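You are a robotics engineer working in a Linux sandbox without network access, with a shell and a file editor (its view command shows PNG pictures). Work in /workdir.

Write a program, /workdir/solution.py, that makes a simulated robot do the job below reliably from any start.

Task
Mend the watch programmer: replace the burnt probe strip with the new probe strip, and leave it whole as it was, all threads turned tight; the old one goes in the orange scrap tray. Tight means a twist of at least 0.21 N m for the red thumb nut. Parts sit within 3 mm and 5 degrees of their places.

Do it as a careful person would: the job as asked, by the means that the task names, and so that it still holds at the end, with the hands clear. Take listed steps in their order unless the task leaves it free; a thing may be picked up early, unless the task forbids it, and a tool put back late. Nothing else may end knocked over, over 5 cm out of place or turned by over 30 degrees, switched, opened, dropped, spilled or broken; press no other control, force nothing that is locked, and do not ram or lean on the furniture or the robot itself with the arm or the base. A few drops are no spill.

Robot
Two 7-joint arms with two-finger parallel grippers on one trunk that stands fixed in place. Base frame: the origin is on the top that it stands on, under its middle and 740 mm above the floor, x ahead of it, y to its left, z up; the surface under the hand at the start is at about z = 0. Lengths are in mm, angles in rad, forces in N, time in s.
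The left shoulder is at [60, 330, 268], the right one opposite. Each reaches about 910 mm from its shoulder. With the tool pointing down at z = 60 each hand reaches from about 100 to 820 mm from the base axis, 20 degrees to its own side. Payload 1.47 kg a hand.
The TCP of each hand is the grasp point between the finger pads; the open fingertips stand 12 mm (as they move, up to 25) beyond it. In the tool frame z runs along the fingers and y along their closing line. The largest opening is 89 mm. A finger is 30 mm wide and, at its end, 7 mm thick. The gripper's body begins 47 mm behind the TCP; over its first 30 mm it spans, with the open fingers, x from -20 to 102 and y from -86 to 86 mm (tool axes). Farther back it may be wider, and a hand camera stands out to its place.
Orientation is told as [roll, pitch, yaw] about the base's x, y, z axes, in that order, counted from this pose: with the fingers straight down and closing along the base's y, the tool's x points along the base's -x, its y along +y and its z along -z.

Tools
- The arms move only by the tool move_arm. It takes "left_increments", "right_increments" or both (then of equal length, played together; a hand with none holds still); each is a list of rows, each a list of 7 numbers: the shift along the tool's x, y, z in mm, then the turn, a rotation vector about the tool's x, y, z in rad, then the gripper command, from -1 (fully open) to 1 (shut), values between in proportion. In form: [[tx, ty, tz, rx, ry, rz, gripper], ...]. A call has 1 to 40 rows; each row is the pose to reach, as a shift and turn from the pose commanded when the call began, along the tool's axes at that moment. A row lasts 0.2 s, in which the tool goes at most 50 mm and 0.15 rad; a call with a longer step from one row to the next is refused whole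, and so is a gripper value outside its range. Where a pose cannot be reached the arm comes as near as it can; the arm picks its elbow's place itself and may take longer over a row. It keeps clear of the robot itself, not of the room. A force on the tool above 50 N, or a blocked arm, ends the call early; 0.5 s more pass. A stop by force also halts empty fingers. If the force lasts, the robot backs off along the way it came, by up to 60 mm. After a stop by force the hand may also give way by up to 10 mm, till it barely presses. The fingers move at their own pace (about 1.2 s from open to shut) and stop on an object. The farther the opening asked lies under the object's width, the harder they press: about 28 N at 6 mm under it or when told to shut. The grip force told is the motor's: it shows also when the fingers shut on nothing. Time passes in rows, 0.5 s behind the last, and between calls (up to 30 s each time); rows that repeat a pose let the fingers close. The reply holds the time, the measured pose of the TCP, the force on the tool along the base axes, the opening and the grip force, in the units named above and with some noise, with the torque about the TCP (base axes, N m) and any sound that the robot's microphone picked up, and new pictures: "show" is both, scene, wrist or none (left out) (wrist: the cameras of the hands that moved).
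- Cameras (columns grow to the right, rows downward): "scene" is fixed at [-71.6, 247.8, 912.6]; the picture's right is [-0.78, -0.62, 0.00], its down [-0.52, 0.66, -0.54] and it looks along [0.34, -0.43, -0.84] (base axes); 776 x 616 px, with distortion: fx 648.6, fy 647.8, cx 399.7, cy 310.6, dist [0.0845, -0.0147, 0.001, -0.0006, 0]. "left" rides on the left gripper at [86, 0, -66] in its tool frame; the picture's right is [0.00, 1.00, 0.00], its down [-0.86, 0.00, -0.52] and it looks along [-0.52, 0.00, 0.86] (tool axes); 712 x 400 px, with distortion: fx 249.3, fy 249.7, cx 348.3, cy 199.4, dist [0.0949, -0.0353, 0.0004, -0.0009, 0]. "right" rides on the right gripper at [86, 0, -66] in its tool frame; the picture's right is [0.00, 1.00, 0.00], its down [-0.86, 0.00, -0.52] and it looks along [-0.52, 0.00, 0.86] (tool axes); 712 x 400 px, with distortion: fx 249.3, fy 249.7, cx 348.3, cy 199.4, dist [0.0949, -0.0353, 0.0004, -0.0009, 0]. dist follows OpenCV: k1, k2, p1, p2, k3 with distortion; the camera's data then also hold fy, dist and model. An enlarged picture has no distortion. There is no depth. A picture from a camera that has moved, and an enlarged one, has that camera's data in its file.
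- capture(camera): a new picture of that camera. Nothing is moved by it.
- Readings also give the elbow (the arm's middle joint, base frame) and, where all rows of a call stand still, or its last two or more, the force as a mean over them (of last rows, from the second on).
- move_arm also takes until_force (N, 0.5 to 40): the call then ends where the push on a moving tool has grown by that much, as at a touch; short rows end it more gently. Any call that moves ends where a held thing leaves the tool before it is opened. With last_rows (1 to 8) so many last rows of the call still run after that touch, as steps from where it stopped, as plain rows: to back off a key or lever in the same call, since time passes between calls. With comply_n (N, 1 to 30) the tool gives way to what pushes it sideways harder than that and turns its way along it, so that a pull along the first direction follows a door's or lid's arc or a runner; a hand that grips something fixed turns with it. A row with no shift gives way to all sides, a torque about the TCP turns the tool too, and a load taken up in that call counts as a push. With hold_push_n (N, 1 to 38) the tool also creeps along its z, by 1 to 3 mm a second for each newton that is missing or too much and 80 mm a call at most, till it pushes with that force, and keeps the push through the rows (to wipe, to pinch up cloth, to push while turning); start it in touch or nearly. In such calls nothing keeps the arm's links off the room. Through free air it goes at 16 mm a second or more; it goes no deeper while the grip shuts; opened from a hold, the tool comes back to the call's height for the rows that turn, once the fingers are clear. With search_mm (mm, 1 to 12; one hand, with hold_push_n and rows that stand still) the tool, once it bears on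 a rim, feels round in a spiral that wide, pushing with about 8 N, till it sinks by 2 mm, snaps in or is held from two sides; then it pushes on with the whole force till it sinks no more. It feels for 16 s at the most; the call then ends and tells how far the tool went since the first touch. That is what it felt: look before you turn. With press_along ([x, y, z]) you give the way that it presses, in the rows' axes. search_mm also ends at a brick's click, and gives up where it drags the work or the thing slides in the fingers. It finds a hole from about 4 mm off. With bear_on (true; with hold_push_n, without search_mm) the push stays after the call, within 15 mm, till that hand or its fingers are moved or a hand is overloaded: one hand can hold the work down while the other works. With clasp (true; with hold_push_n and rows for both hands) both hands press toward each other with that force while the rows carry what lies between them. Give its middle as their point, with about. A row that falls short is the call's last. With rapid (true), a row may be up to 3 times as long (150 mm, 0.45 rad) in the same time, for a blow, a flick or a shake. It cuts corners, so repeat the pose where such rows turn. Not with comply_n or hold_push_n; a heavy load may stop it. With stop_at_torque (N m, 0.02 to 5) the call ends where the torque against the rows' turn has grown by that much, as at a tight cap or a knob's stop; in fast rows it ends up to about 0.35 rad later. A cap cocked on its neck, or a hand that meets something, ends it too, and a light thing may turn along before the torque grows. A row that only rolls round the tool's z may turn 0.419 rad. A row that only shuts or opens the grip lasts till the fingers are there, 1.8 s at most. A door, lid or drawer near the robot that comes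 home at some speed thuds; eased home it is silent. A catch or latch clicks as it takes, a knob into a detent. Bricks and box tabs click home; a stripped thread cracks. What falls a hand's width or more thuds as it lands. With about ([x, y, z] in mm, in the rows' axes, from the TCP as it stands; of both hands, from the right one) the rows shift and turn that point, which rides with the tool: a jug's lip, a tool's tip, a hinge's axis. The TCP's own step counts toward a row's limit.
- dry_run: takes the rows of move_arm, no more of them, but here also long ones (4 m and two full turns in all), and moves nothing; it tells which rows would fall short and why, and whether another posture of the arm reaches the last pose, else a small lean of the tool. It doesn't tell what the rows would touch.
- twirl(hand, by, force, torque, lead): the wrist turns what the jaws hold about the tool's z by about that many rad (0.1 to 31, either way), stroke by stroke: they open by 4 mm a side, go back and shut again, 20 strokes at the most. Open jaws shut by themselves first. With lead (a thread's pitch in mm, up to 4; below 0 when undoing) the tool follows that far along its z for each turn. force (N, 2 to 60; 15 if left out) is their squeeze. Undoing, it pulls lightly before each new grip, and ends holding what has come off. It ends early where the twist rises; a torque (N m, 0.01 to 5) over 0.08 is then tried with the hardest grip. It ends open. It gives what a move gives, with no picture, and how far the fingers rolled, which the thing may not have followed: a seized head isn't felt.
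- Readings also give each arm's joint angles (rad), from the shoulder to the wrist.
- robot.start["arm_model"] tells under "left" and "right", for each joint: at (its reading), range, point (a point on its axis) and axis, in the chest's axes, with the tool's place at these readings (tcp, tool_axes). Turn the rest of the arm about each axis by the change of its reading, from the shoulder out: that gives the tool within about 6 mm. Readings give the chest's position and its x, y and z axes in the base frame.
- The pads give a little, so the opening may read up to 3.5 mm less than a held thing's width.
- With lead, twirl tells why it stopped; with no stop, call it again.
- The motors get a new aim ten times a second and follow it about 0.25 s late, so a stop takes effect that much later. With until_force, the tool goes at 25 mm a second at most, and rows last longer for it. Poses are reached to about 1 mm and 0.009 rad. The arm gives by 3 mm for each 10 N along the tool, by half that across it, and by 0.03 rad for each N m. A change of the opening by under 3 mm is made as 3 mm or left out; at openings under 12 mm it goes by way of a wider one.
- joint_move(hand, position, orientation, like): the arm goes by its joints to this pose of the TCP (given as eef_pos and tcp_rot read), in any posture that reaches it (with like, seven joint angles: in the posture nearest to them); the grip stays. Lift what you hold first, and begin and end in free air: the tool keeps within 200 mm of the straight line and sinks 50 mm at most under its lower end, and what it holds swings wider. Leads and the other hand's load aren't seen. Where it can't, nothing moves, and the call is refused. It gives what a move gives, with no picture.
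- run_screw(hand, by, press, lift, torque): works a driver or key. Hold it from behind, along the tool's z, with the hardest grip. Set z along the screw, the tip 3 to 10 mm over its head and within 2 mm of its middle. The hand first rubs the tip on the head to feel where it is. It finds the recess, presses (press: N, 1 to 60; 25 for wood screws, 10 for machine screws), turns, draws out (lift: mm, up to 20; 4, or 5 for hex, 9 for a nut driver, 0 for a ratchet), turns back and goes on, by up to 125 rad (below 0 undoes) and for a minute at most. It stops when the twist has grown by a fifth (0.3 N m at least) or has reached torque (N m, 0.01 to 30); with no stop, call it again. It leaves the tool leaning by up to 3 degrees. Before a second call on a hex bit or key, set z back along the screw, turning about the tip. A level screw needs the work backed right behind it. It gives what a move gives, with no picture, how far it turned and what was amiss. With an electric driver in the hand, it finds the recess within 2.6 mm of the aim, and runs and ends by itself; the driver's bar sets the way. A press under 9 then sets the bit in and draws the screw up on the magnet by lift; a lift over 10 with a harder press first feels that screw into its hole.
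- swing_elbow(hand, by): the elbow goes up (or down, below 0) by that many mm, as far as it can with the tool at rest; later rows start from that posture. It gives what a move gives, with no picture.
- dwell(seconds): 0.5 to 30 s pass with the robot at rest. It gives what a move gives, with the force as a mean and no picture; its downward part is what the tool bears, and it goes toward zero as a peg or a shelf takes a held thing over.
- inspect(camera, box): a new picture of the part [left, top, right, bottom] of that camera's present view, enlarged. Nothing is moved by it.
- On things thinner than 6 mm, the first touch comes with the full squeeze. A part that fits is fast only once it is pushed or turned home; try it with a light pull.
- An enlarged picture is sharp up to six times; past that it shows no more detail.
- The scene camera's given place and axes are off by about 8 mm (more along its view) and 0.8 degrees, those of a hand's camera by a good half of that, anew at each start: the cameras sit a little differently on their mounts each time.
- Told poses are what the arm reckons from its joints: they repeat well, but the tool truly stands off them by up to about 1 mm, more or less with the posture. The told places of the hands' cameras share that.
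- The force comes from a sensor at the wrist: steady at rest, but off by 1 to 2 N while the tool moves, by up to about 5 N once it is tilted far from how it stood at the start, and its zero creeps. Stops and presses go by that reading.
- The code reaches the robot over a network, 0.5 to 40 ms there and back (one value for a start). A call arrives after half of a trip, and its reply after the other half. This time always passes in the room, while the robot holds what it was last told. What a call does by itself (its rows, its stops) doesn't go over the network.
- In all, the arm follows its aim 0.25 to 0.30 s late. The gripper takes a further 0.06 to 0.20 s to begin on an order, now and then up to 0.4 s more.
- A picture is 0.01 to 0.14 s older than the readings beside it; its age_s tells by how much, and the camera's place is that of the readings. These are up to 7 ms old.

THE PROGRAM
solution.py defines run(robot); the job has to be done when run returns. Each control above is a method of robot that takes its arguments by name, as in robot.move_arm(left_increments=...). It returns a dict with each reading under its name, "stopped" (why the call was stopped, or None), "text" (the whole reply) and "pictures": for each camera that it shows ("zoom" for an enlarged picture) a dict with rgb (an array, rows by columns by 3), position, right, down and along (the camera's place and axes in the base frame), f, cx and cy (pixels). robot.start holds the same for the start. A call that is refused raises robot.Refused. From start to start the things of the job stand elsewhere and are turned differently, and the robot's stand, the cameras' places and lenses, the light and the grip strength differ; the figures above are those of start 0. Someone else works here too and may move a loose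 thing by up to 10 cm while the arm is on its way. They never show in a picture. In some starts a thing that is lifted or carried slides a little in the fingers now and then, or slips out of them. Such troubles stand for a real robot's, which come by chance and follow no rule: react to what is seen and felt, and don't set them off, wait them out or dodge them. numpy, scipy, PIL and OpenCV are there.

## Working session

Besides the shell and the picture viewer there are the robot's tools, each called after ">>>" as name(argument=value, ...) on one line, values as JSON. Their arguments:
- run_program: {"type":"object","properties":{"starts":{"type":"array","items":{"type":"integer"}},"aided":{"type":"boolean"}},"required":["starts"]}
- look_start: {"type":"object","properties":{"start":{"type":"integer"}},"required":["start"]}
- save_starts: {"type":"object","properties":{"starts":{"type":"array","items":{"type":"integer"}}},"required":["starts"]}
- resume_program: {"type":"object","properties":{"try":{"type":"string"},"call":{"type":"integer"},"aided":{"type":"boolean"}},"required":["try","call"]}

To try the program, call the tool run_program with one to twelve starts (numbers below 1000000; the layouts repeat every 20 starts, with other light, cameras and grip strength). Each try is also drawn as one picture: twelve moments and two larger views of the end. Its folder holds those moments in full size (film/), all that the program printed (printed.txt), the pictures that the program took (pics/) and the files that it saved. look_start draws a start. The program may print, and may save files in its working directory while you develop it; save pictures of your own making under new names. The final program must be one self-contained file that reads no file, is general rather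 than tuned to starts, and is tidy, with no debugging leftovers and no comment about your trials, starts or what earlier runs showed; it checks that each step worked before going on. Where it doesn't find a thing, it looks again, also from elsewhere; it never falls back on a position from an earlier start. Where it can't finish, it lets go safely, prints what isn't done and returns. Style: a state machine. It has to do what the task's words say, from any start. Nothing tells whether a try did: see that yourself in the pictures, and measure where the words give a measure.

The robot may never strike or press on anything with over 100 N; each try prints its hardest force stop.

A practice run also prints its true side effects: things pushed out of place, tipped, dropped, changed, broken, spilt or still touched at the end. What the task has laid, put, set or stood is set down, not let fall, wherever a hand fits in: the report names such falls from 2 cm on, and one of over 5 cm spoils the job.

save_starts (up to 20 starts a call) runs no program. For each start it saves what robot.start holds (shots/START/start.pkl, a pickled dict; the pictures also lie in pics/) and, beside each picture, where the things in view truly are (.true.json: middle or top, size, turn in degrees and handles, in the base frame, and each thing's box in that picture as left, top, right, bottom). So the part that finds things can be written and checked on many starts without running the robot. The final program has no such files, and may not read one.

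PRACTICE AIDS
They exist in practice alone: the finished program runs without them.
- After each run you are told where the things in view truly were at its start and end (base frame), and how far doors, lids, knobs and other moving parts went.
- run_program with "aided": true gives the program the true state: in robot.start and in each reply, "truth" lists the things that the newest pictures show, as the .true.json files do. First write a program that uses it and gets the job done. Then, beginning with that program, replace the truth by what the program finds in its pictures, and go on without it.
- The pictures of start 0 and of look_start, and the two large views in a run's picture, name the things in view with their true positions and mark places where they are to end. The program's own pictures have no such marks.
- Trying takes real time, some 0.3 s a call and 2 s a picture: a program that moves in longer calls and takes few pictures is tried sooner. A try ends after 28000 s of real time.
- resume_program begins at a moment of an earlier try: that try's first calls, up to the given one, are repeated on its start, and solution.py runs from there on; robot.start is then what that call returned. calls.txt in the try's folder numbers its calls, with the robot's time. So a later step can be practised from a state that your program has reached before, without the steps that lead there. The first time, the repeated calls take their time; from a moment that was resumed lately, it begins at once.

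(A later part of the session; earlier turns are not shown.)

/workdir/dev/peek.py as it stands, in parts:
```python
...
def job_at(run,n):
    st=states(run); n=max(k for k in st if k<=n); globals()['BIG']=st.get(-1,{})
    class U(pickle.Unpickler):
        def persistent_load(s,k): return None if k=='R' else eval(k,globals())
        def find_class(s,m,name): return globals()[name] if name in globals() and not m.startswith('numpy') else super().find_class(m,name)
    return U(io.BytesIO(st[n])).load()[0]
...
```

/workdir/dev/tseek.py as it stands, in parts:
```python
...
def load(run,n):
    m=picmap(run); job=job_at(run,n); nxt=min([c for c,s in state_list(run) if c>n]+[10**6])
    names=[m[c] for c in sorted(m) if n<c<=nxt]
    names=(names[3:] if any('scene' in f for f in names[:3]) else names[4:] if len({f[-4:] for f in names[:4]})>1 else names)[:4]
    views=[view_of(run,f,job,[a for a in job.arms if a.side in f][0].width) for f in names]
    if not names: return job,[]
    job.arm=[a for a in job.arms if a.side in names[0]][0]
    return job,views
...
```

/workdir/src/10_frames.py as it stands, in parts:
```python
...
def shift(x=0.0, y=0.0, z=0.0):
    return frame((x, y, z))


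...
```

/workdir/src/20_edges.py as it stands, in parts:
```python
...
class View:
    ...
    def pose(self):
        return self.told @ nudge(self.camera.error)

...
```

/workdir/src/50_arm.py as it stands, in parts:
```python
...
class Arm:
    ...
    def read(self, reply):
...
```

View /workdir/runs/040_start2/film.png

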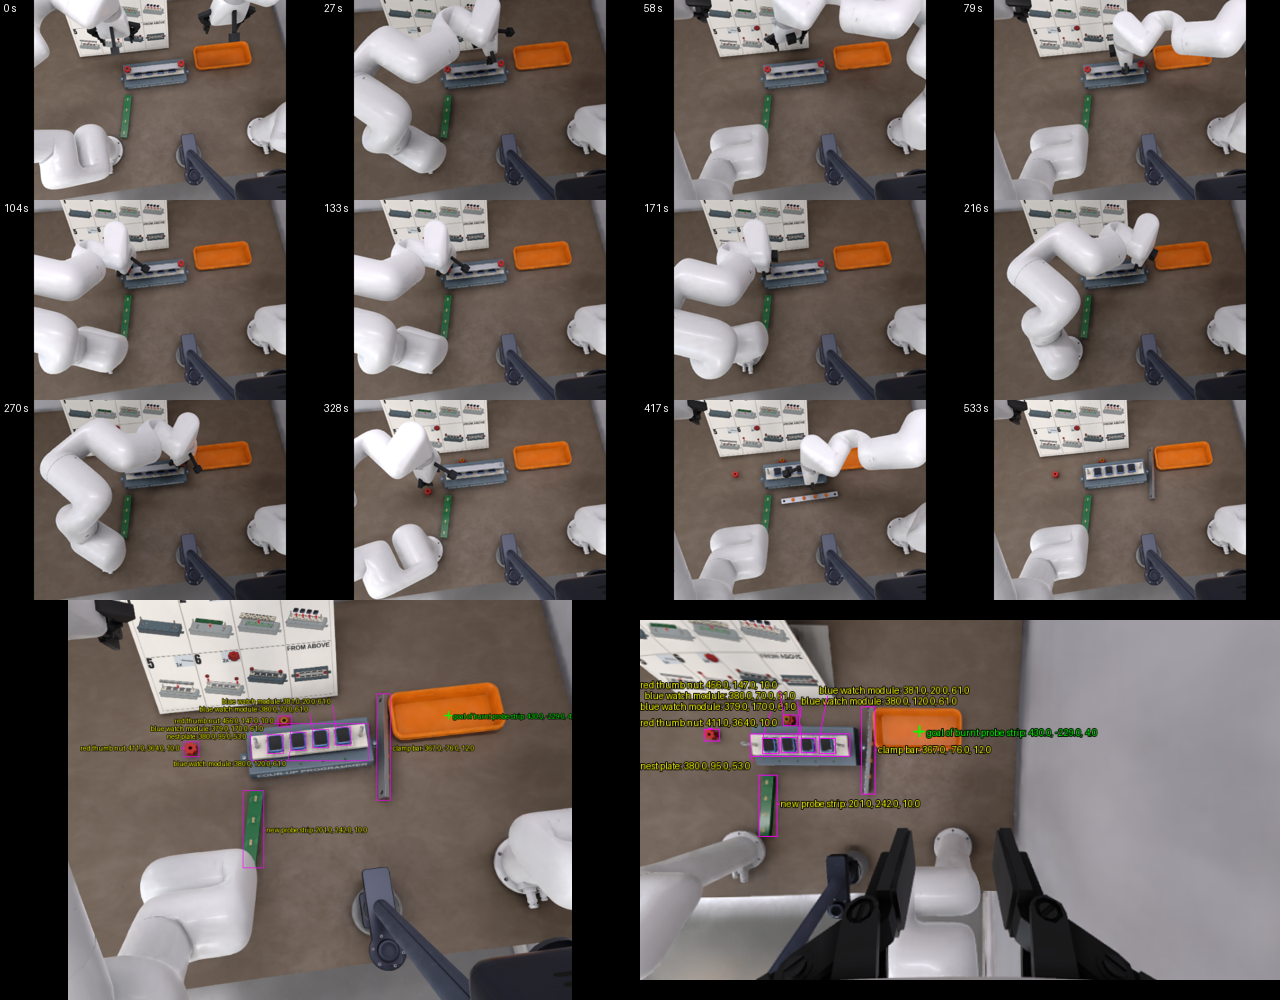

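```bash
cd /workdir && cat > /tmp/t.py <<'EOF'
exec(open('/workdir/dev/peek.py').read())
run='040_start2'
for n in (209,211,214,217):
    job=job_at(run,n); arm=job.arm
    print(n,arm.pose[:3,3],'z',arm.pose[:3,2],'x',arm.pose[:3,0],'wrist',(arm.pose@shift(z=-250))[:3,3],arm.force,[ (b[:3,3],b[:3,2],b[:3,0]) for b in arm.beyond][-1:])
print(job.room.leaflet)
EOF
python3 /tmp/t.py; python3 - <<'EOF'
import pickle,glob
f=glob.glob('/workdir/shots/*/start.pkl')[0]
s=pickle.load(open(f,'rb')); import pprint; pprint.pprint(s['arm_model']['right'],width=200)
EOF
```

```text
209 [260.1  77.3  42.1] z [ 0. -0. -1.] x [-0.02  1.   -0.  ] wrist [260.1   77.55 292.1 ] [-0.5  0.7 -1.7] []
211 [ 339.5 -119.9  178.3] z [-0.01  0.38 -0.93] x [-1.   -0.01  0.  ] wrist [ 340.86 -214.71  409.62] [-0.2  1.1 -1.5] [(array([259.9 ,  77.57,  42.  ]), array([ 0.,  0., -1.]), array([-0.02,  1.  ,  0.  ]))]
214 [ 339.2 -119.4  181.4] z [-0.    0.38 -0.93] x [-1.   -0.01  0.  ] wrist [ 340.33 -214.21  412.72] [-0.5  1.  -1.7] [(array([ 340.  , -120.  ,  180.13]), array([ 0.,  1., -0.]), array([-1.,  0.,  0.]))]
217 [ 340.3 -119.7  178.9] z [-0.    0.39 -0.92] x [-1. -0.  0.] wrist [ 340.5  -218.43  408.58] [-0.3  0.7 -1.5] [(array([ 339.5, -119.9,  184.3]), array([-0.01,  0.38, -0.93]), array([-1.  , -0.01,  0.  ]))]
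[[ -0.01   1.     0.   510.24]
 [ -1.    -0.01   0.   220.81]
 [  0.     0.     1.     0.  ]
 [  0.     0.     0.     1.  ]]
{'at': [-1.26484, -0.35011, 0.62727, 1.86593, 0.20263, 1.56329, 2.47261],
 'axis': [[0.0, 0.0, 1.0], [0.9536, 0.3011, 0.0], [-0.1033, 0.3271, 0.9393], [0.606, 0.7695, -0.2013], [0.7846, -0.6199, -0.0076], [0.6199, 0.7847, -0.0001], [-0.0001, -0.0001, -1.0]],
 'point': [[60.0, -330.0, 0.0], [60.0, -330.0, 0.0], [29.7, -234.2, 275.3], [71.1, -263.0, 289.8], [350.0, -463.4, 363.2], [350.0, -463.4, 363.2], [409.6, -510.5, 266.2]],
 'range': [[-3.05433, 3.05433], [-2.02458, 2.05949], [-3.05433, 3.05433], [-0.05236, 3.15905], [-3.05433, 3.05433], [-1.65806, 3.10669], [-3.05433, 3.05433]],
 'slides': [False, False, False, False, False, False, False],
 'tcp': [409.6, -510.5, 116.4],
 'tool_axes': [[-1.0, -0.0004, 0.0001], [-0.0004, 1.0, -0.0001], [-0.0001, -0.0001, -1.0]]}
```

```bash
cd /workdir && wc -l src/*.py && cat src/00_header.py src/10_frames.py src/50_arm.py
```

```text
    31 src/00_header.py
   107 src/10_frames.py
   242 src/20_edges.py
   102 src/30_shapes.py
   181 src/40_colours.py
   164 src/45_parts.py
   138 src/47_seek.py
   162 src/50_arm.py
    98 src/55_wrench.py
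   229 src/60_planning.py
   833 src/70_job.py
  2287 total
"""Mend the watch programmer: swap the burnt probe strip for the new one and build it up again.

Lengths are in mm, angles in rad, forces in N. Poses are 4 x 4 matrices in the base frame. A thing's own
frame lies in the middle of its foot, with x along its length.
"""

import contextlib
import enum
import itertools
from dataclasses import dataclass, replace

import cv2
import numpy as np
from scipy import ndimage
from scipy.spatial.transform import Rotation

PIXEL_MIDDLE = 0.5
MOUNT_DOUBT = np.array([6, 6, 10, 0.01, 0.01, 0.01])
WIDE_OPEN = 89.0


class Setback(Exception):
    """A step that did not go as it should."""


class Slipped(Setback):
    """The held thing has left the fingers."""


class OutOfReach(Setback):
    """The arm falls short of a pose, or something is in its way."""


# ---------------------------------------------------------------- frames

UP = np.array([0.0, 0.0, 1.0])
TOOL_AT_ZERO = np.diag([-1.0, 1.0, -1.0])


def wrap(angle):
    return (angle + np.pi) % (2 * np.pi) - np.pi


def turn(rotvec):
    return Rotation.from_rotvec(np.array(rotvec, float)).as_matrix()


def rotvec(matrix):
    return Rotation.from_matrix(matrix).as_rotvec()


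def frame(position=(0, 0, 0), axes=None):
    pose = np.eye(4)
    pose[:3, 3] = position
    if axes is not None:
        pose[:3, :3] = axes
    return pose


def shift(x=0.0, y=0.0, z=0.0):
    return frame((x, y, z))


def spin(x=0.0, y=0.0, z=0.0):
    return frame(axes=turn((x, y, z)))


def flat(x, y, z, yaw):
    return frame((x, y, z), turn((0, 0, yaw)))


def nudge(six):
    """The pose of a shift and a rotation vector."""
    return frame(six[:3], turn(six[3:]))


def inverse(pose):
    return frame(-pose[:3, :3].T @ pose[:3, 3], pose[:3, :3].T)


def apply(pose, points):
    return np.asarray(points, float) @ pose[:3, :3].T + pose[:3, 3]


def heading(pose):
    return np.arctan2(pose[1, 0], pose[0, 0])


def at_height(pose, z):
    return frame((pose[0, 3], pose[1, 3], z), pose[:3, :3])


def raised(pose, by):
    return shift(z=by) @ pose


def levelled(pose, z):
    return flat(*pose[:2, 3], z, heading(pose))


def facing_like(pose, other):
    """The pose, turned end for end if that brings its heading nearer to the other's."""
    return pose @ spin(z=np.pi * (abs(wrap(heading(pose) - heading(other))) > np.pi / 2))


def tilt(pose):
    return float(np.arccos(np.clip(pose[2, 2], -1, 1)))


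def apart(a, b):
    """Level distance between two poses or points."""
    a, b = (np.asarray(p, float) for p in (a, b))
    a, b = (p[:2, 3] if p.ndim == 2 else p[:2] for p in (a, b))
    return float(np.linalg.norm(a - b))


def downward(x, y, z, azimuth):
    """A tool pose with the fingers down and the camera on the side of the azimuth."""
    return flat(x, y, z, azimuth) @ spin(x=np.pi)


def grown(boxes, margin):
    """Boxes (pose, low, high), larger by the margin on all sides."""
    return [(pose, np.subtract(low, margin), np.add(high, margin)) for pose, low, high, *_ in boxes]


def hollow(pose, low, high, thickness):
    """The four walls of a box that stands about its pose."""
    walls = [((low[0], high[1] - thickness, 0), high), ((high[0] - thickness, low[1], 0), high)]
    return [(pose @ spin(z=side), *wall, 0) for side in (0, np.pi) for wall in walls]


def is_within(points, boxes):
    inside = np.zeros(points.shape[:-1], bool)
    for pose, low, high, *_ in boxes:
        local = apply(inverse(pose), points)
        inside |= np.all((local > low) & (local < high), -1)
    return inside


# ---------------------------------------------------------------- arms

def line(start, end, step=45.0, angle=0.14):
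    """Poses from start to end, evenly spaced."""
    way = inverse(start) @ end
    six = np.r_[way[:3, 3], rotvec(way[:3, :3])]
    count = int(np.ceil(max(np.linalg.norm(six[:3]) / step, np.linalg.norm(six[3:]) / angle, 1e-6)))
    return [start @ nudge(six * (k + 1) / count) for k in range(count)]


def finger_length(opening):
    """How far the fingertips stand beyond the TCP."""
    return np.interp(opening, (30, 40, 55, 70, 89), (25, 24.2, 21.7, 18.5, 12))


class Arm:
    """One arm with its gripper and camera. pose is where it is, aim where it was told to be."""

    ROWS = 40
    GIVE = 0.35     # mm for each N along the tool

    def __init__(self, robot, side):
        model = robot.start["arm_model"][side]
        self.robot, self.side = robot, side
        self.base = np.add(model["point"][0], robot.start["chest position"])[:2]
        self.mirror = np.sign(model["axis"][0][2])
        self.camera = Camera()
        self.opening = WIDE_OPEN
        self.beyond = []    # poses that it fell short of
        self.read(robot.start)
        self.aim = self.pose
        first = View(robot.start["pictures"][side], self.camera)
        self.mount = inverse(self.pose) @ first.told

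    def read(self, reply):
        def reading(name):
            return np.array(reply[f"{self.side}_{name}"], float)

        self.pose = frame(reading("eef_pos"), Rotation.from_euler("xyz", reading("tcp_rot")).as_matrix() @ TOOL_AT_ZERO)
        self.force = reading("mean force" if f"{self.side}_mean force" in reply else "wrist_force")
        self.torque = reading("ft_torque")
        self.width = float(reading("grip_width"))
        self.is_wound_up = abs(reading("joint angles")[2]) > 1.5

    def bearing(self, poses):
        """The direction from the arm's base to these poses."""
        return np.arctan2(poses[..., 1, 3] - self.base[1], poses[..., 0, 3] - self.base[0])

    def roll(self, poses):
        """The turn of the last joint at these poses: zero with the camera facing away from the base."""
        return wrap(np.arctan2(poses[..., 1, 0], poses[..., 0, 0]) - self.bearing(poses))

    def rows(self, poses, openings):
        rows, last = [], np.zeros(3)
        for pose, opening in zip(poses, openings):
            way = inverse(self.aim) @ pose
            vector = rotvec(way[:3, :3])
            longer = vector * (1 - 2 * np.pi / max(np.linalg.norm(vector), 1e-9))
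            last = min(vector, longer, key=lambda choice: np.linalg.norm(choice - last))
            rows.append(np.round([*way[:3, 3], *last, 1 - 2 * opening / WIDE_OPEN], 5).tolist())
        return {f"{self.side}_increments": rows}

    def follow(self, poses, openings=None, **stops):
        """Go through the poses, one a row. Tells whether one of the stops ended the move."""
        openings = openings or [self.opening] * len(poses)
        for first in range(0, len(poses), self.ROWS):
            batch = slice(first, first + self.ROWS)
            reply = self.robot.move_arm(**self.rows(poses[batch], openings[batch]), **stops)
            self.read(reply)
            self.aim, self.opening = poses[batch][-1], openings[batch][-1]
            stopped, short = reply["stopped"], "out of reach" in reply["text"]
            if stopped or (short and np.abs(self.aim - self.pose).max() > 3):
                self.aim = self.pose
                if stopped and "left the tool" in stopped:
                    raise Slipped(f"it slipped out of the {self.side} hand")
                if stopped and stops:
                    return True
                self.beyond.append(poses[-1])
                raise OutOfReach(stopped or f"the {self.side} arm falls short")
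        return False

    def venture(self, poses):
        """Go through the poses; where the arm falls short, come back the same way."""
        trail = [self.aim] + poses
        try:
            self.follow(poses)
        except OutOfReach:
            last = int(np.argmin([np.linalg.norm((pose - self.pose)[:3] * (150, 150, 150, 1)) for pose in trail]))
            self.follow(line(self.aim, trail[last]) + trail[last::-1])
            raise

    def glide(self, goal, step=45.0, rest=0, **stops):
        return self.follow(line(self.aim, goal, step) + [goal] * rest, **stops)

    def settle(self, goal):
        """Go to a pose in free air, and take out what the arm falls short of it."""
        self.glide(goal, step=20, rest=1)
        for _ in range(2):
            miss = inverse(goal) @ self.pose
            if np.abs(miss[:2, 3]).max() < 0.35 and np.abs(rotvec(miss[:3, :3])).max() < 0.003:
                break
            self.aim = self.pose
            self.glide(goal, rest=1)

    def sink(self, level, step, force):
        """Go straight down to a level, past what only rubs, till something bears the tool up."""
        before = self.pose[2, 3]
        while before > level + 1 and self.glide(at_height(self.aim, level), step, until_force=force):
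            if self.pose[2, 3] > before - 1:
                return
            before = self.pose[2, 3]

    def feel_in(self, push, reach):
        """Bear down and feel round in a spiral till the held thing sinks in."""
        if not self.follow([self.aim] * 3, hold_push_n=push, search_mm=reach):
            self.aim = raised(self.pose, -self.GIVE * push)

    def feel_play(self, start, reach):
        """Lean the held thing to four sides against what it sits in. Gives the pose in the middle of its play."""
        middle = start
        for way in (shift(x=reach), shift(y=reach)):
            ends = []
            for side in (way, inverse(way)):
                self.glide(middle @ side, step=reach, rest=1)
                ends.append(inverse(middle) @ self.pose)
            middle = middle @ flat(*np.mean(ends, 0)[:2, 3], 0, np.mean([heading(end) for end in ends]))
        return middle

    def grip(self, opening):
        self.follow([self.aim], [opening])

    def jump(self, goal):
        """Go by the joints, into the posture with the elbow straight above the arm."""
        like = [self.mirror * self.bearing(goal), 0, 0, 2.0, 0, 1.2, -self.mirror * self.roll(goal)]
        orientation = Rotation.from_matrix(goal[:3, :3] @ TOOL_AT_ZERO).as_euler("xyz")
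        reply = self.robot.joint_move(hand=self.side, position=goal[:3, 3].tolist(),
                                      orientation=orientation.tolist(), like=[float(angle) for angle in like])
        self.read(reply)
        self.aim = self.pose if reply["stopped"] else goal
        if reply["stopped"]:
            raise Setback(reply["stopped"])

    def try_out(self, poses):
        """Make sure, without moving, that the arm can go through these poses."""
        if "fall short" in self.robot.dry_run(**self.rows(poses, [self.opening] * len(poses)))["text"]:
            self.beyond.append(poses[-1])
            raise OutOfReach(f"the {self.side} arm would fall short")

    def fingers(self):
        """The fingers as blinds for the hand's camera."""
        inner, tip = self.width / 2, finger_length(self.width) + 2
        boxes = [((-15, inner - 1, -60), (15, inner + 16, tip)), ((-13, inner + 10, -70), (13, inner + 32, tip - 42))]
        return [(pose, *box) for pose in (self.pose, self.pose @ spin(z=np.pi)) for box in boxes]

    def look(self):
        """A view from the hand's camera, with its place reckoned from the TCP's."""
        view = View(self.robot.capture(camera=self.side)["pictures"][self.side], self.camera, self.fingers())
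        self.pose = frame(self.pose[:3, 3], view.told[:3, :3] @ self.mount[:3, :3].T)
        view.told = self.pose @ self.mount
        return view
```

```bash
cd /workdir && cat src/55_wrench.py src/60_planning.py
```

```text
# ---------------------------------------------------------------- threads

LEAD = 1.25 / (2 * np.pi)    # mm for each rad
THREAD_LENGTH = 7.4          # from where a nut catches down to its seat
STROKE = 2 * np.pi * 4 / 7   # a whole number of the nut's lobes
UNDO, DO_UP = 1, -1
SEATED = 0.12                # N m


class Wrench:
    """A hand that has a thumb nut on its stud. Turns count anticlockwise from above."""

    def __init__(self, arm, nut, seat_height, middle):
        self.arm = arm
        self.axis = nut[:2, 3].copy()
        self.seat_height = seat_height
        self.rise = nut[2, 3] - seat_height
        self.middle = middle     # of the rolls that the strokes use

    def turn(self, angle, step=0.4, **stops):
        """Turn the nut along its thread. Tells whether one of the stops ended that."""
        arm, start = self.arm, self.arm.aim
        count = int(np.ceil(abs(angle) / step))
        spoke = start[:3, 3] - np.r_[self.axis, 0]
        stopped = arm.follow([frame(apply(flat(*self.axis, LEAD * part, part), spoke), start[:3, :3]) @ spin(z=-part)
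                              for part in angle * np.arange(1, count + 1) / count], **stops)
        self.rise += LEAD * (arm.roll(arm.aim) - arm.roll(start))
        self.axis += 0.05 * np.clip(arm.force[:2], -15, 15)
        return stopped

    def regrip(self, sense):
        """Let go, roll back to where a stroke in this sense begins, and take hold again."""
        arm = self.arm
        centred = downward(*self.axis, self.seat_height + self.rise + NUT.grip_height, heading(arm.aim))
        angle = self.middle - sense * STROKE / 2 - arm.roll(centred)
        rolls = [centred @ spin(z=-part) for part in np.linspace(0, angle, int(abs(angle) / 0.4) + 2)]
        poses = [arm.aim, *rolls, rolls[-1]]
        arm.follow(poses, [NUT.size[1] + 12] * (len(poses) - 1) + [NUT.squeeze])
        if not NUT.is_between(arm.width):
            raise Slipped("the nut is no longer between the fingers")

    def is_fast(self):
        """Pull lightly at the nut, to feel whether its thread holds it."""
        arm, rest, level = self.arm, self.arm.aim, self.arm.pose[2, 3]
        arm.follow([at_height(rest, level + 1.5)] + [at_height(rest, level + 3)] * 3)
        fast = arm.pose[2, 3] < level + 1.0
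        arm.follow([rest])
        return fast

    def run_off(self):
        """Undo the nut till its thread no longer holds it."""
        self.turn(UNDO * 0.4, step=0.1)
        self.turn(UNDO * (STROKE - 0.4))
        while self.rise < THREAD_LENGTH or self.is_fast():
            if self.rise > 2 * THREAD_LENGTH:
                raise Setback("the nut doesn't come off its thread")
            self.regrip(UNDO)
            self.turn(UNDO * STROKE)

    def catch(self):
        """With the nut resting on the start of the thread, press lightly and turn till it holds."""
        arm = self.arm
        for push in (4, 7, 10):
            self.rise = THREAD_LENGTH
            arm.follow([at_height(arm.aim, arm.pose[2, 3] - arm.GIVE * push)] * 2)
            if self.turn(DO_UP * STROKE, step=0.3, stop_at_torque=0.3):
                raise Setback("the nut binds on the start of its thread")
            if self.is_fast():
                return
            self.turn(UNDO * STROKE)
        raise Setback("the nut doesn't catch its thread")

    def run_on(self):
        """Run the nut down to just above its seat; any farther, a nut on its own would tip the bar up."""
        while self.rise > LEAD * STROKE + 0.2:
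            self.regrip(DO_UP)
            self.turn(DO_UP * STROKE)

    def seat(self):
        """Run the nut down till it bears."""
        for _ in range(5):
            if self.turn(DO_UP * STROKE, step=0.1, stop_at_torque=SEATED):
                return
            self.regrip(DO_UP)
        raise Setback("the nut doesn't come to bear")

    def tighten(self, twist):
        """Turn on in small steps till the wrist steadily reads this twist. Gives what it reads."""
        readings = [0.0, 0.0]
        self.regrip(DO_UP)
        for _ in range(int(STROKE / 0.05)):
            self.turn(DO_UP * 0.05)
            readings.append(self.arm.torque[2])
            if np.median(readings[-3:]) >= twist:
                break
        return float(np.median(readings[-3:]))


# ---------------------------------------------------------------- room to move in

CARRY_FLOOR = 24.0
MARGIN = 9.0
PITCH_RANGE = (-0.25, 1.15)    # of a hand at the table
BASE_BOX, TRAY_BOX = ((-140, -55, 0), (140, 55, 35)), ((-130, -60, 0), (130, 60, 34))
WRIST = 250.0    # behind the TCP
HANDS_APART, STAND_OFF = 70.0, 120.0    # in a hand-over: along the part, and before they meet


def hand_balls(opening):
    """The hand as balls (x, y, z, radius) in the tool's frame."""
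    half, tip = opening / 2, finger_length(opening)
    one_side = [(-7, half + 4, tip - 6, 6), (7, half + 4, tip - 6, 6), (0, half + 9, tip - 26, 16),
                (0, half + 16, -30, 22), (0, half + 18, -66, 24), (0, 35, -100, 42)]
    middle = [(84, 0, -68, 24), (55, 0, -95, 28), (0, 0, -70, 24), (0, 0, -150, 52), (0, 0, -210, 70), (0, 0, -270, 90)]
    return np.array(one_side + [(x, -y, z, r) for x, y, z, r in one_side] + middle, float)


def pitched(angle):
    """A tool pose that has a small part on the table between its pads, pitched by the angle with the camera rising."""
    height = 2 + 25 * np.cos(angle) + 15 * abs(np.sin(angle))
    return shift(-16 * np.sin(angle), 0, height) @ spin(x=np.pi) @ spin(y=angle)


def load_balls(kind, held):
    points = apply(held, kind.underside)
    return np.column_stack([points, np.zeros(len(points))])


def clearance(poses, balls, obstacles):
    """For each pose, the least gap between the balls and the obstacles (pose, low, high, rounding)."""
    centres = (poses[:, :3, :3] @ balls[:, :3].T + poses[:, :3, 3:]).transpose(1, 0, 2).astype(np.float32)
    gaps = np.full(centres.shape[1:], np.inf, np.float32)
    for pose, low, high, rounding in obstacles:
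        back = inverse(pose @ shift(*np.add(low, high) / 2)).astype(np.float32)
        local = np.tensordot(back[:3, :3], centres, 1) + back[:3, 3, None, None]
        outside = np.maximum(np.abs(local) - np.subtract(high, low).astype(np.float32)[:, None, None] / 2, 0)
        gaps = np.minimum(gaps, np.sqrt((outside ** 2).sum(0)) - rounding)
    return (gaps - balls[:, 3]).min(1)


def lowest_free(poses, floor, balls, obstacles):
    """How far each pose has to be raised, from floor on, for the balls to clear the obstacles; infinite if in vain."""
    need = np.full(len(poses), np.inf)
    for z in np.r_[np.arange(floor, floor + 130, 6.0), np.arange(floor + 130, 420, 20.0)]:
        left = np.flatnonzero(np.isinf(need))
        if len(left):
            need[left[clearance(raised(poses[left], z), balls, obstacles) > MARGIN]] = z
    return need


def nearest_reach(z):
    """How near to its own base a hand gets with its fingers down."""
    return np.interp(z, (25, 60, 120), (185, 172, 155))


class Room:
    """What stands on the table, and which poses and ways are good for the arms."""

    def __init__(self, arms, parts):
        self.arms, self.parts = arms, parts
        self.device = self.tray = self.leaflet = None
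        self.chart = Chart()
        self.bare = self.inland = None
        self.walls = []
        self.taken = []      # boxes on the table, each with the only part that may still be put there

    def other(self, arm):
        return self.arms[arm is self.arms[0]]

    def place_under(self, pose):
        for place, centre, half in ((Place.SEAT, self.device, (139, 54)), (Place.TRAY, self.tray, (130, 60))):
            if np.all(np.abs((inverse(centre) @ pose)[:2, 3]) < half):
                return place
        return Place.TABLE

    def map_table(self, views):
        """Note how far each cell is from anything that isn't bare table, and from the table's outline."""
        bare = np.any([self.chart.paint(view, brown, 0) > 0.5 for view in views], 0)
        bare = ndimage.binary_opening(ndimage.binary_closing(bare, border_value=1), iterations=3)
        labels, _ = ndimage.label(bare)
        table = labels == np.bincount(labels[bare]).argmax()
        outline = cv2.fillConvexPoly(np.zeros(bare.shape, np.uint8),
                                     cv2.convexHull(cv2.findNonZero(table.astype(np.uint8))), 1)
        self.bare, self.inland = (ndimage.distance_transform_edt(mask) * self.chart.cell for mask in (table, outline))
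        right, back, _ = np.percentile(apply(inverse(self.device), self.chart.points[table]), 99.8, axis=0)
        self.walls = [(self.device, low, np.add(low, 4000), 0) for low in ((right, -2000, -2000), (-2000, back, -2000))]

    def fixtures(self):
        """The leaflet, the camera stand, the arms' columns and the walls behind and to the right of the table."""
        half = LEAFLET_WIDTH / 2 + 6
        boxes = [(self.leaflet @ spin(x=LEAFLET_LEAN), (-half, 0, -170), (half, LEAFLET_SLOPE + 10, 0), 5),
                 (frame(), (0, 0, 0), (0, 0, 700), 48), (frame(), (0, 0, 150), (0, 0, 200), 70)]
        for arm in self.arms:
            boxes += [(shift(*arm.base), (0, 0, 0), (0, 0, 300), 48), (shift(*arm.base), (0, 0, 270), (0, 0, 300), 85)]
        return boxes + self.walls

    def things(self, but=None, at=None):
        """The low things, but for one part and for what makes up the place that the hand is at."""
        passed = [but]
        if at is Place.SEAT and but.carrier:
            passed, at = [but, but.carrier], None
        elif at in (Place.SEAT, Place.TRAY):
            passed += [part for part in self.parts if part.place is at]
        boxes = [(part.pose, *part.kind.box, 0) for part in self.parts if part not in passed and part.pose is not None]
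        if at is not Place.SEAT:
            boxes += [(self.device, *BASE_BOX, 0), (self.device, (-160, -9, 0), (160, 9, 9), 0)]
            boxes += [(self.device, (x - 9, -9, 0), (x + 9, 9, STUD_TOP), 0) for x in (-STUD_X, STUD_X)]
        return boxes + (hollow(self.tray, *TRAY_BOX, 3) if at is Place.TRAY else [(self.tray, *TRAY_BOX, 0)])

    def blinds(self, but=None, at=None):
        return [box[:3] for box in self.fixtures()[:1] + self.walls + self.things(but, at)]

    def volume(self, centre, views, part):
        """The space round a place that a part is sought in."""
        others = self.fixtures() + [(each.pose @ each.kind.lie(each.lean), *solid) for each in self.parts
                                    if each is not part and each.pose is not None for solid in each.kind.shape.solids]
        return Volume(centre, views, others + [(self.device, *BASE_BOX)] + hollow(self.tray, *TRAY_BOX, 10),
                      others + hollow(self.device, *BASE_BOX, 2) + hollow(self.tray, *TRAY_BOX, 17))

    def likelihood(self, kind, stance, lean):
        """How well a way to lie agrees with what is under the part."""
        feet = apply(stance, kind.underside)
        on_base = is_within(feet * (1, 1, 0) + UP, [(self.device, (-134, -50, 0), (134, 50, 35))])
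        gaps = feet[:, 2] - 35 * on_base
        is_sunk, is_afloat = gaps.min() < -4 - 0.3 * np.ptp(feet[:, 2]), gaps.min() > 6 and not on_base.any()
        return (0.8 if lean else 1.0) * (0.3 if is_sunk else 0.6 if is_afloat else 1.0)

    def strain(self, arm, poses, opening, obstacles):
        """How awkward each pose is for the arm; infinite where it is out of reach or the hand has no room."""
        places = (poses @ shift(z=-WRIST))[:, :2, 3]
        other = self.other(arm)
        reach, roll = np.linalg.norm(places - arm.base, axis=1), np.abs(arm.roll(poses))
        from_other, from_stand = np.linalg.norm(places - other.base, axis=1), np.linalg.norm(places, axis=1)
        gap = clearance(poses, hand_balls(opening), obstacles)
        cost = (4 * ramp(reach, 260, 150) ** 2 + 3 * ramp(reach, 480, 700) ** 2 + 2 * ramp(roll, 1.5, 2.7) ** 2
                + 4 * ramp(from_other, 290, 160) ** 2 + 3 * ramp(from_stand, 190, 110) ** 2 + 3 * ramp(gap, 25, 0) ** 2)
        for pose in arm.beyond:
            cost += 6 * ((np.linalg.norm(poses[:, :3, 3] - pose[:3, 3], axis=1) < 60) & (poses[:, :2, 1] @ pose[:2, 1] > 0.8))
        possible = ((reach > nearest_reach(poses[:, 2, 3])) & (reach < 700) & (roll < 2.7)
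                    & (places[:, 0] > 60) & (from_other > 160) & (from_stand > 110) & (gap > 1))
        return np.where(possible, cost, np.inf)

    def route(self, arm, start, goal, balls, but=None):
        """The lowest and shortest way from start to goal: what it costs, and its waypoints. None if there is none."""
        rolls, chord = (arm.roll(start), arm.roll(goal)), (goal - start)[:2, 3]
        shares = np.linspace(0, 1, int(max(apart(start, goal) / 22, abs(rolls[1] - rolls[0]) / 0.14)) + 2)
        ways = []
        for bulge, delay in itertools.product((0, -0.2, 0.2, -0.45, 0.45), (1.0, 2.5, 0.4)):
            spokes = (start[:2, 3] - arm.base + np.outer(shares, chord)
                      + np.outer(bulge * np.sin(np.pi * shares), (-chord[1], chord[0])))
            reach = np.linalg.norm(spokes, axis=1)
            least, most = (np.interp(shares, (0, 0.3, 0.7, 1), (reach[0], limit, limit, reach[-1])) for limit in (210, 600))
            spokes *= (np.clip(reach, least, most) / reach)[:, None]
            azimuths = np.arctan2(spokes[:, 1], spokes[:, 0]) + rolls[0] + (rolls[1] - rolls[0]) * shares ** delay
            ways.append([downward(*place, 0, azimuth) for place, azimuth in zip(arm.base + spokes, azimuths)])
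        ways, depth = np.array(ways), (balls[:, 2] + balls[:, 3]).max()
        floor = np.interp(shares, (0, 1), (start[2, 3], goal[2, 3])) if but is None else goal[2, 3] * (shares == 1)
        fixtures = [(*box[:3], box[3] + min(clearance(np.array([start, goal]), balls, [box]).min() - MARGIN - 2, 0))
                    for box in self.fixtures()]    # the way may be as close to them as its ends are
        need = lowest_free(ways.reshape(-1, 4, 4), CARRY_FLOOR + depth, balls, fixtures + self.things(but))
        need = ndimage.maximum_filter1d(need.reshape(len(ways), -1), 3, axis=1)
        need = np.maximum(need, np.maximum(floor, min(start[2, 3], goal[2, 3])))
        ways[:, :, 2, 3] = np.minimum(np.maximum.accumulate(need, 1), np.maximum.accumulate(need[:, ::-1], 1)[:, ::-1])
        ways = ways[np.isfinite(need).all(1)]
        if not len(ways):
            return None
        strides = np.linalg.norm(np.diff(ways[:, :, :3, 3], axis=1), axis=2) + 150 * np.linalg.norm(np.diff(ways[:, :, :2, 0], axis=1), axis=2) / 2
        costs = (strides * (ways[:, 1:, 2, 3] - depth + 30)).sum(1) / 20000
        return costs.min(), [*ways[costs.argmin()], goal]

    def parking(self, arm, part, held, start):
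        """Poses of the part on bare table with room round it, and what each costs from the tool's start."""
        places = self.chart.points[::4, ::4].reshape(-1, 3)
        places = places[(self.chart.at(self.bare, places) > 30) & (self.chart.at(self.inland, places) > 90)
                        & (np.linalg.norm(places - start[:3, 3], axis=1) < 480)]
        poses = np.repeat([spin(z=heading(self.device) + yaw) for yaw in np.arange(16) * np.pi / 8], len(places), 0)
        poses[:, :3, 3] = np.tile(places, (16, 1))
        load = load_balls(part.kind, frame())
        feet = np.einsum("nij,mj->nmi", poses[:, :3, :3], load[:, :3]) + poses[:, None, :3, 3]
        poses = poses[self.chart.at(self.bare, feet).min(1) > 14]
        obstacles = self.fixtures() + self.things(part) + [box for owner, box in self.taken if owner is not part]
        elbow_room = clearance(poses, load, obstacles)
        poses, elbow_room = poses[elbow_room > 26], elbow_room[elbow_room > 26]
        tools = poses @ inverse(held)
        way = np.linalg.norm(tools[:, :2, 3] - start[:2, 3], axis=1) + 80 * np.abs(arm.roll(tools) - arm.roll(start))
        behind = apply(inverse(self.leaflet), poses[:, :3, 3])[:, 1]
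        cost = self.strain(arm, tools, part.opening, obstacles) + ramp(elbow_room, 50, 25) + 3 * ramp(behind, -60, 60)
        if part.kind.is_small and part.lean:
            cost += self.strain(arm, poses @ pitched(PITCH_RANGE[0]), part.opening, obstacles) + np.abs(arm.roll(poses))
        return poses, cost + way / 250

    def drags(self, arm, part):
        """The best way to draw a part into the open with the fingertips on its top: what it costs, and two poses."""
        kind, stance = part.kind, part.pose
        top = apply(kind.lie(part.lean), list(itertools.product(*zip(*kind.box))))[:, 2].max()
        things = self.things(part, Place.TRAY)
        beside = [box for box in things if apply(box[0], box[2])[2] > stance[2, 3] + 4]
        body = load_balls(kind, stance @ shift(z=5))
        best = (np.inf, None, None)
        for direction in np.arange(12) * np.pi / 6:
            pulls = np.array([shift(far * np.cos(direction), far * np.sin(direction)) for far in (0, 20, 40)])
            before, midway, after = clearance(pulls, body, self.fixtures() + beside)
            for x, azimuth in itertools.product((0, 0.35, -0.35), heading(stance) + np.arange(8) * np.pi / 4):
                tools = pulls @ downward(*apply(stance, (x * kind.size[0] * (not kind.is_small), 0, top + 27)), azimuth)
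                cost = self.strain(arm, tools, 0, self.fixtures() + things).max() + 5 * abs(x) - min(after, 40) / 4
                if before <= midway < after and cost < best[0]:
                    best = (cost, tools[0], tools[-1])
        return best

    def meeting(self, giver, grip):
        """The giver's pose for a hand-over between the arms, where grip is the taker's pose in its tool's frame.

        Both tools tilt alike, each with its wrist toward its own arm.
        """
        taker, side = self.other(giver), np.sign(giver.base[1])
        offers = np.array([flat(x, 0, z, yaw) @ spin(x=-side * tilt(grip) / 2) @ downward(0, 0, 0, facing)
                           for x in (280, 340) for z in range(180, 460, 40) for yaw in (-0.3, 0, 0.3)
                           for facing in (0, np.pi)])
        offers = offers[(offers @ grip)[:, 2, 2] < 0.3]
        cost = offers[:, 2, 3] / 100 + sum(self.strain(arm, poses @ shift(z=back), WIDE_OPEN, self.fixtures())
                                           for arm, poses in ((giver, offers), (taker, offers @ grip))
                                           for back in (0, -STAND_OFF))
        if np.isinf(cost.min()):
            raise OutOfReach("there is no room for a hand-over")
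        return offers[cost.argmin()]
```

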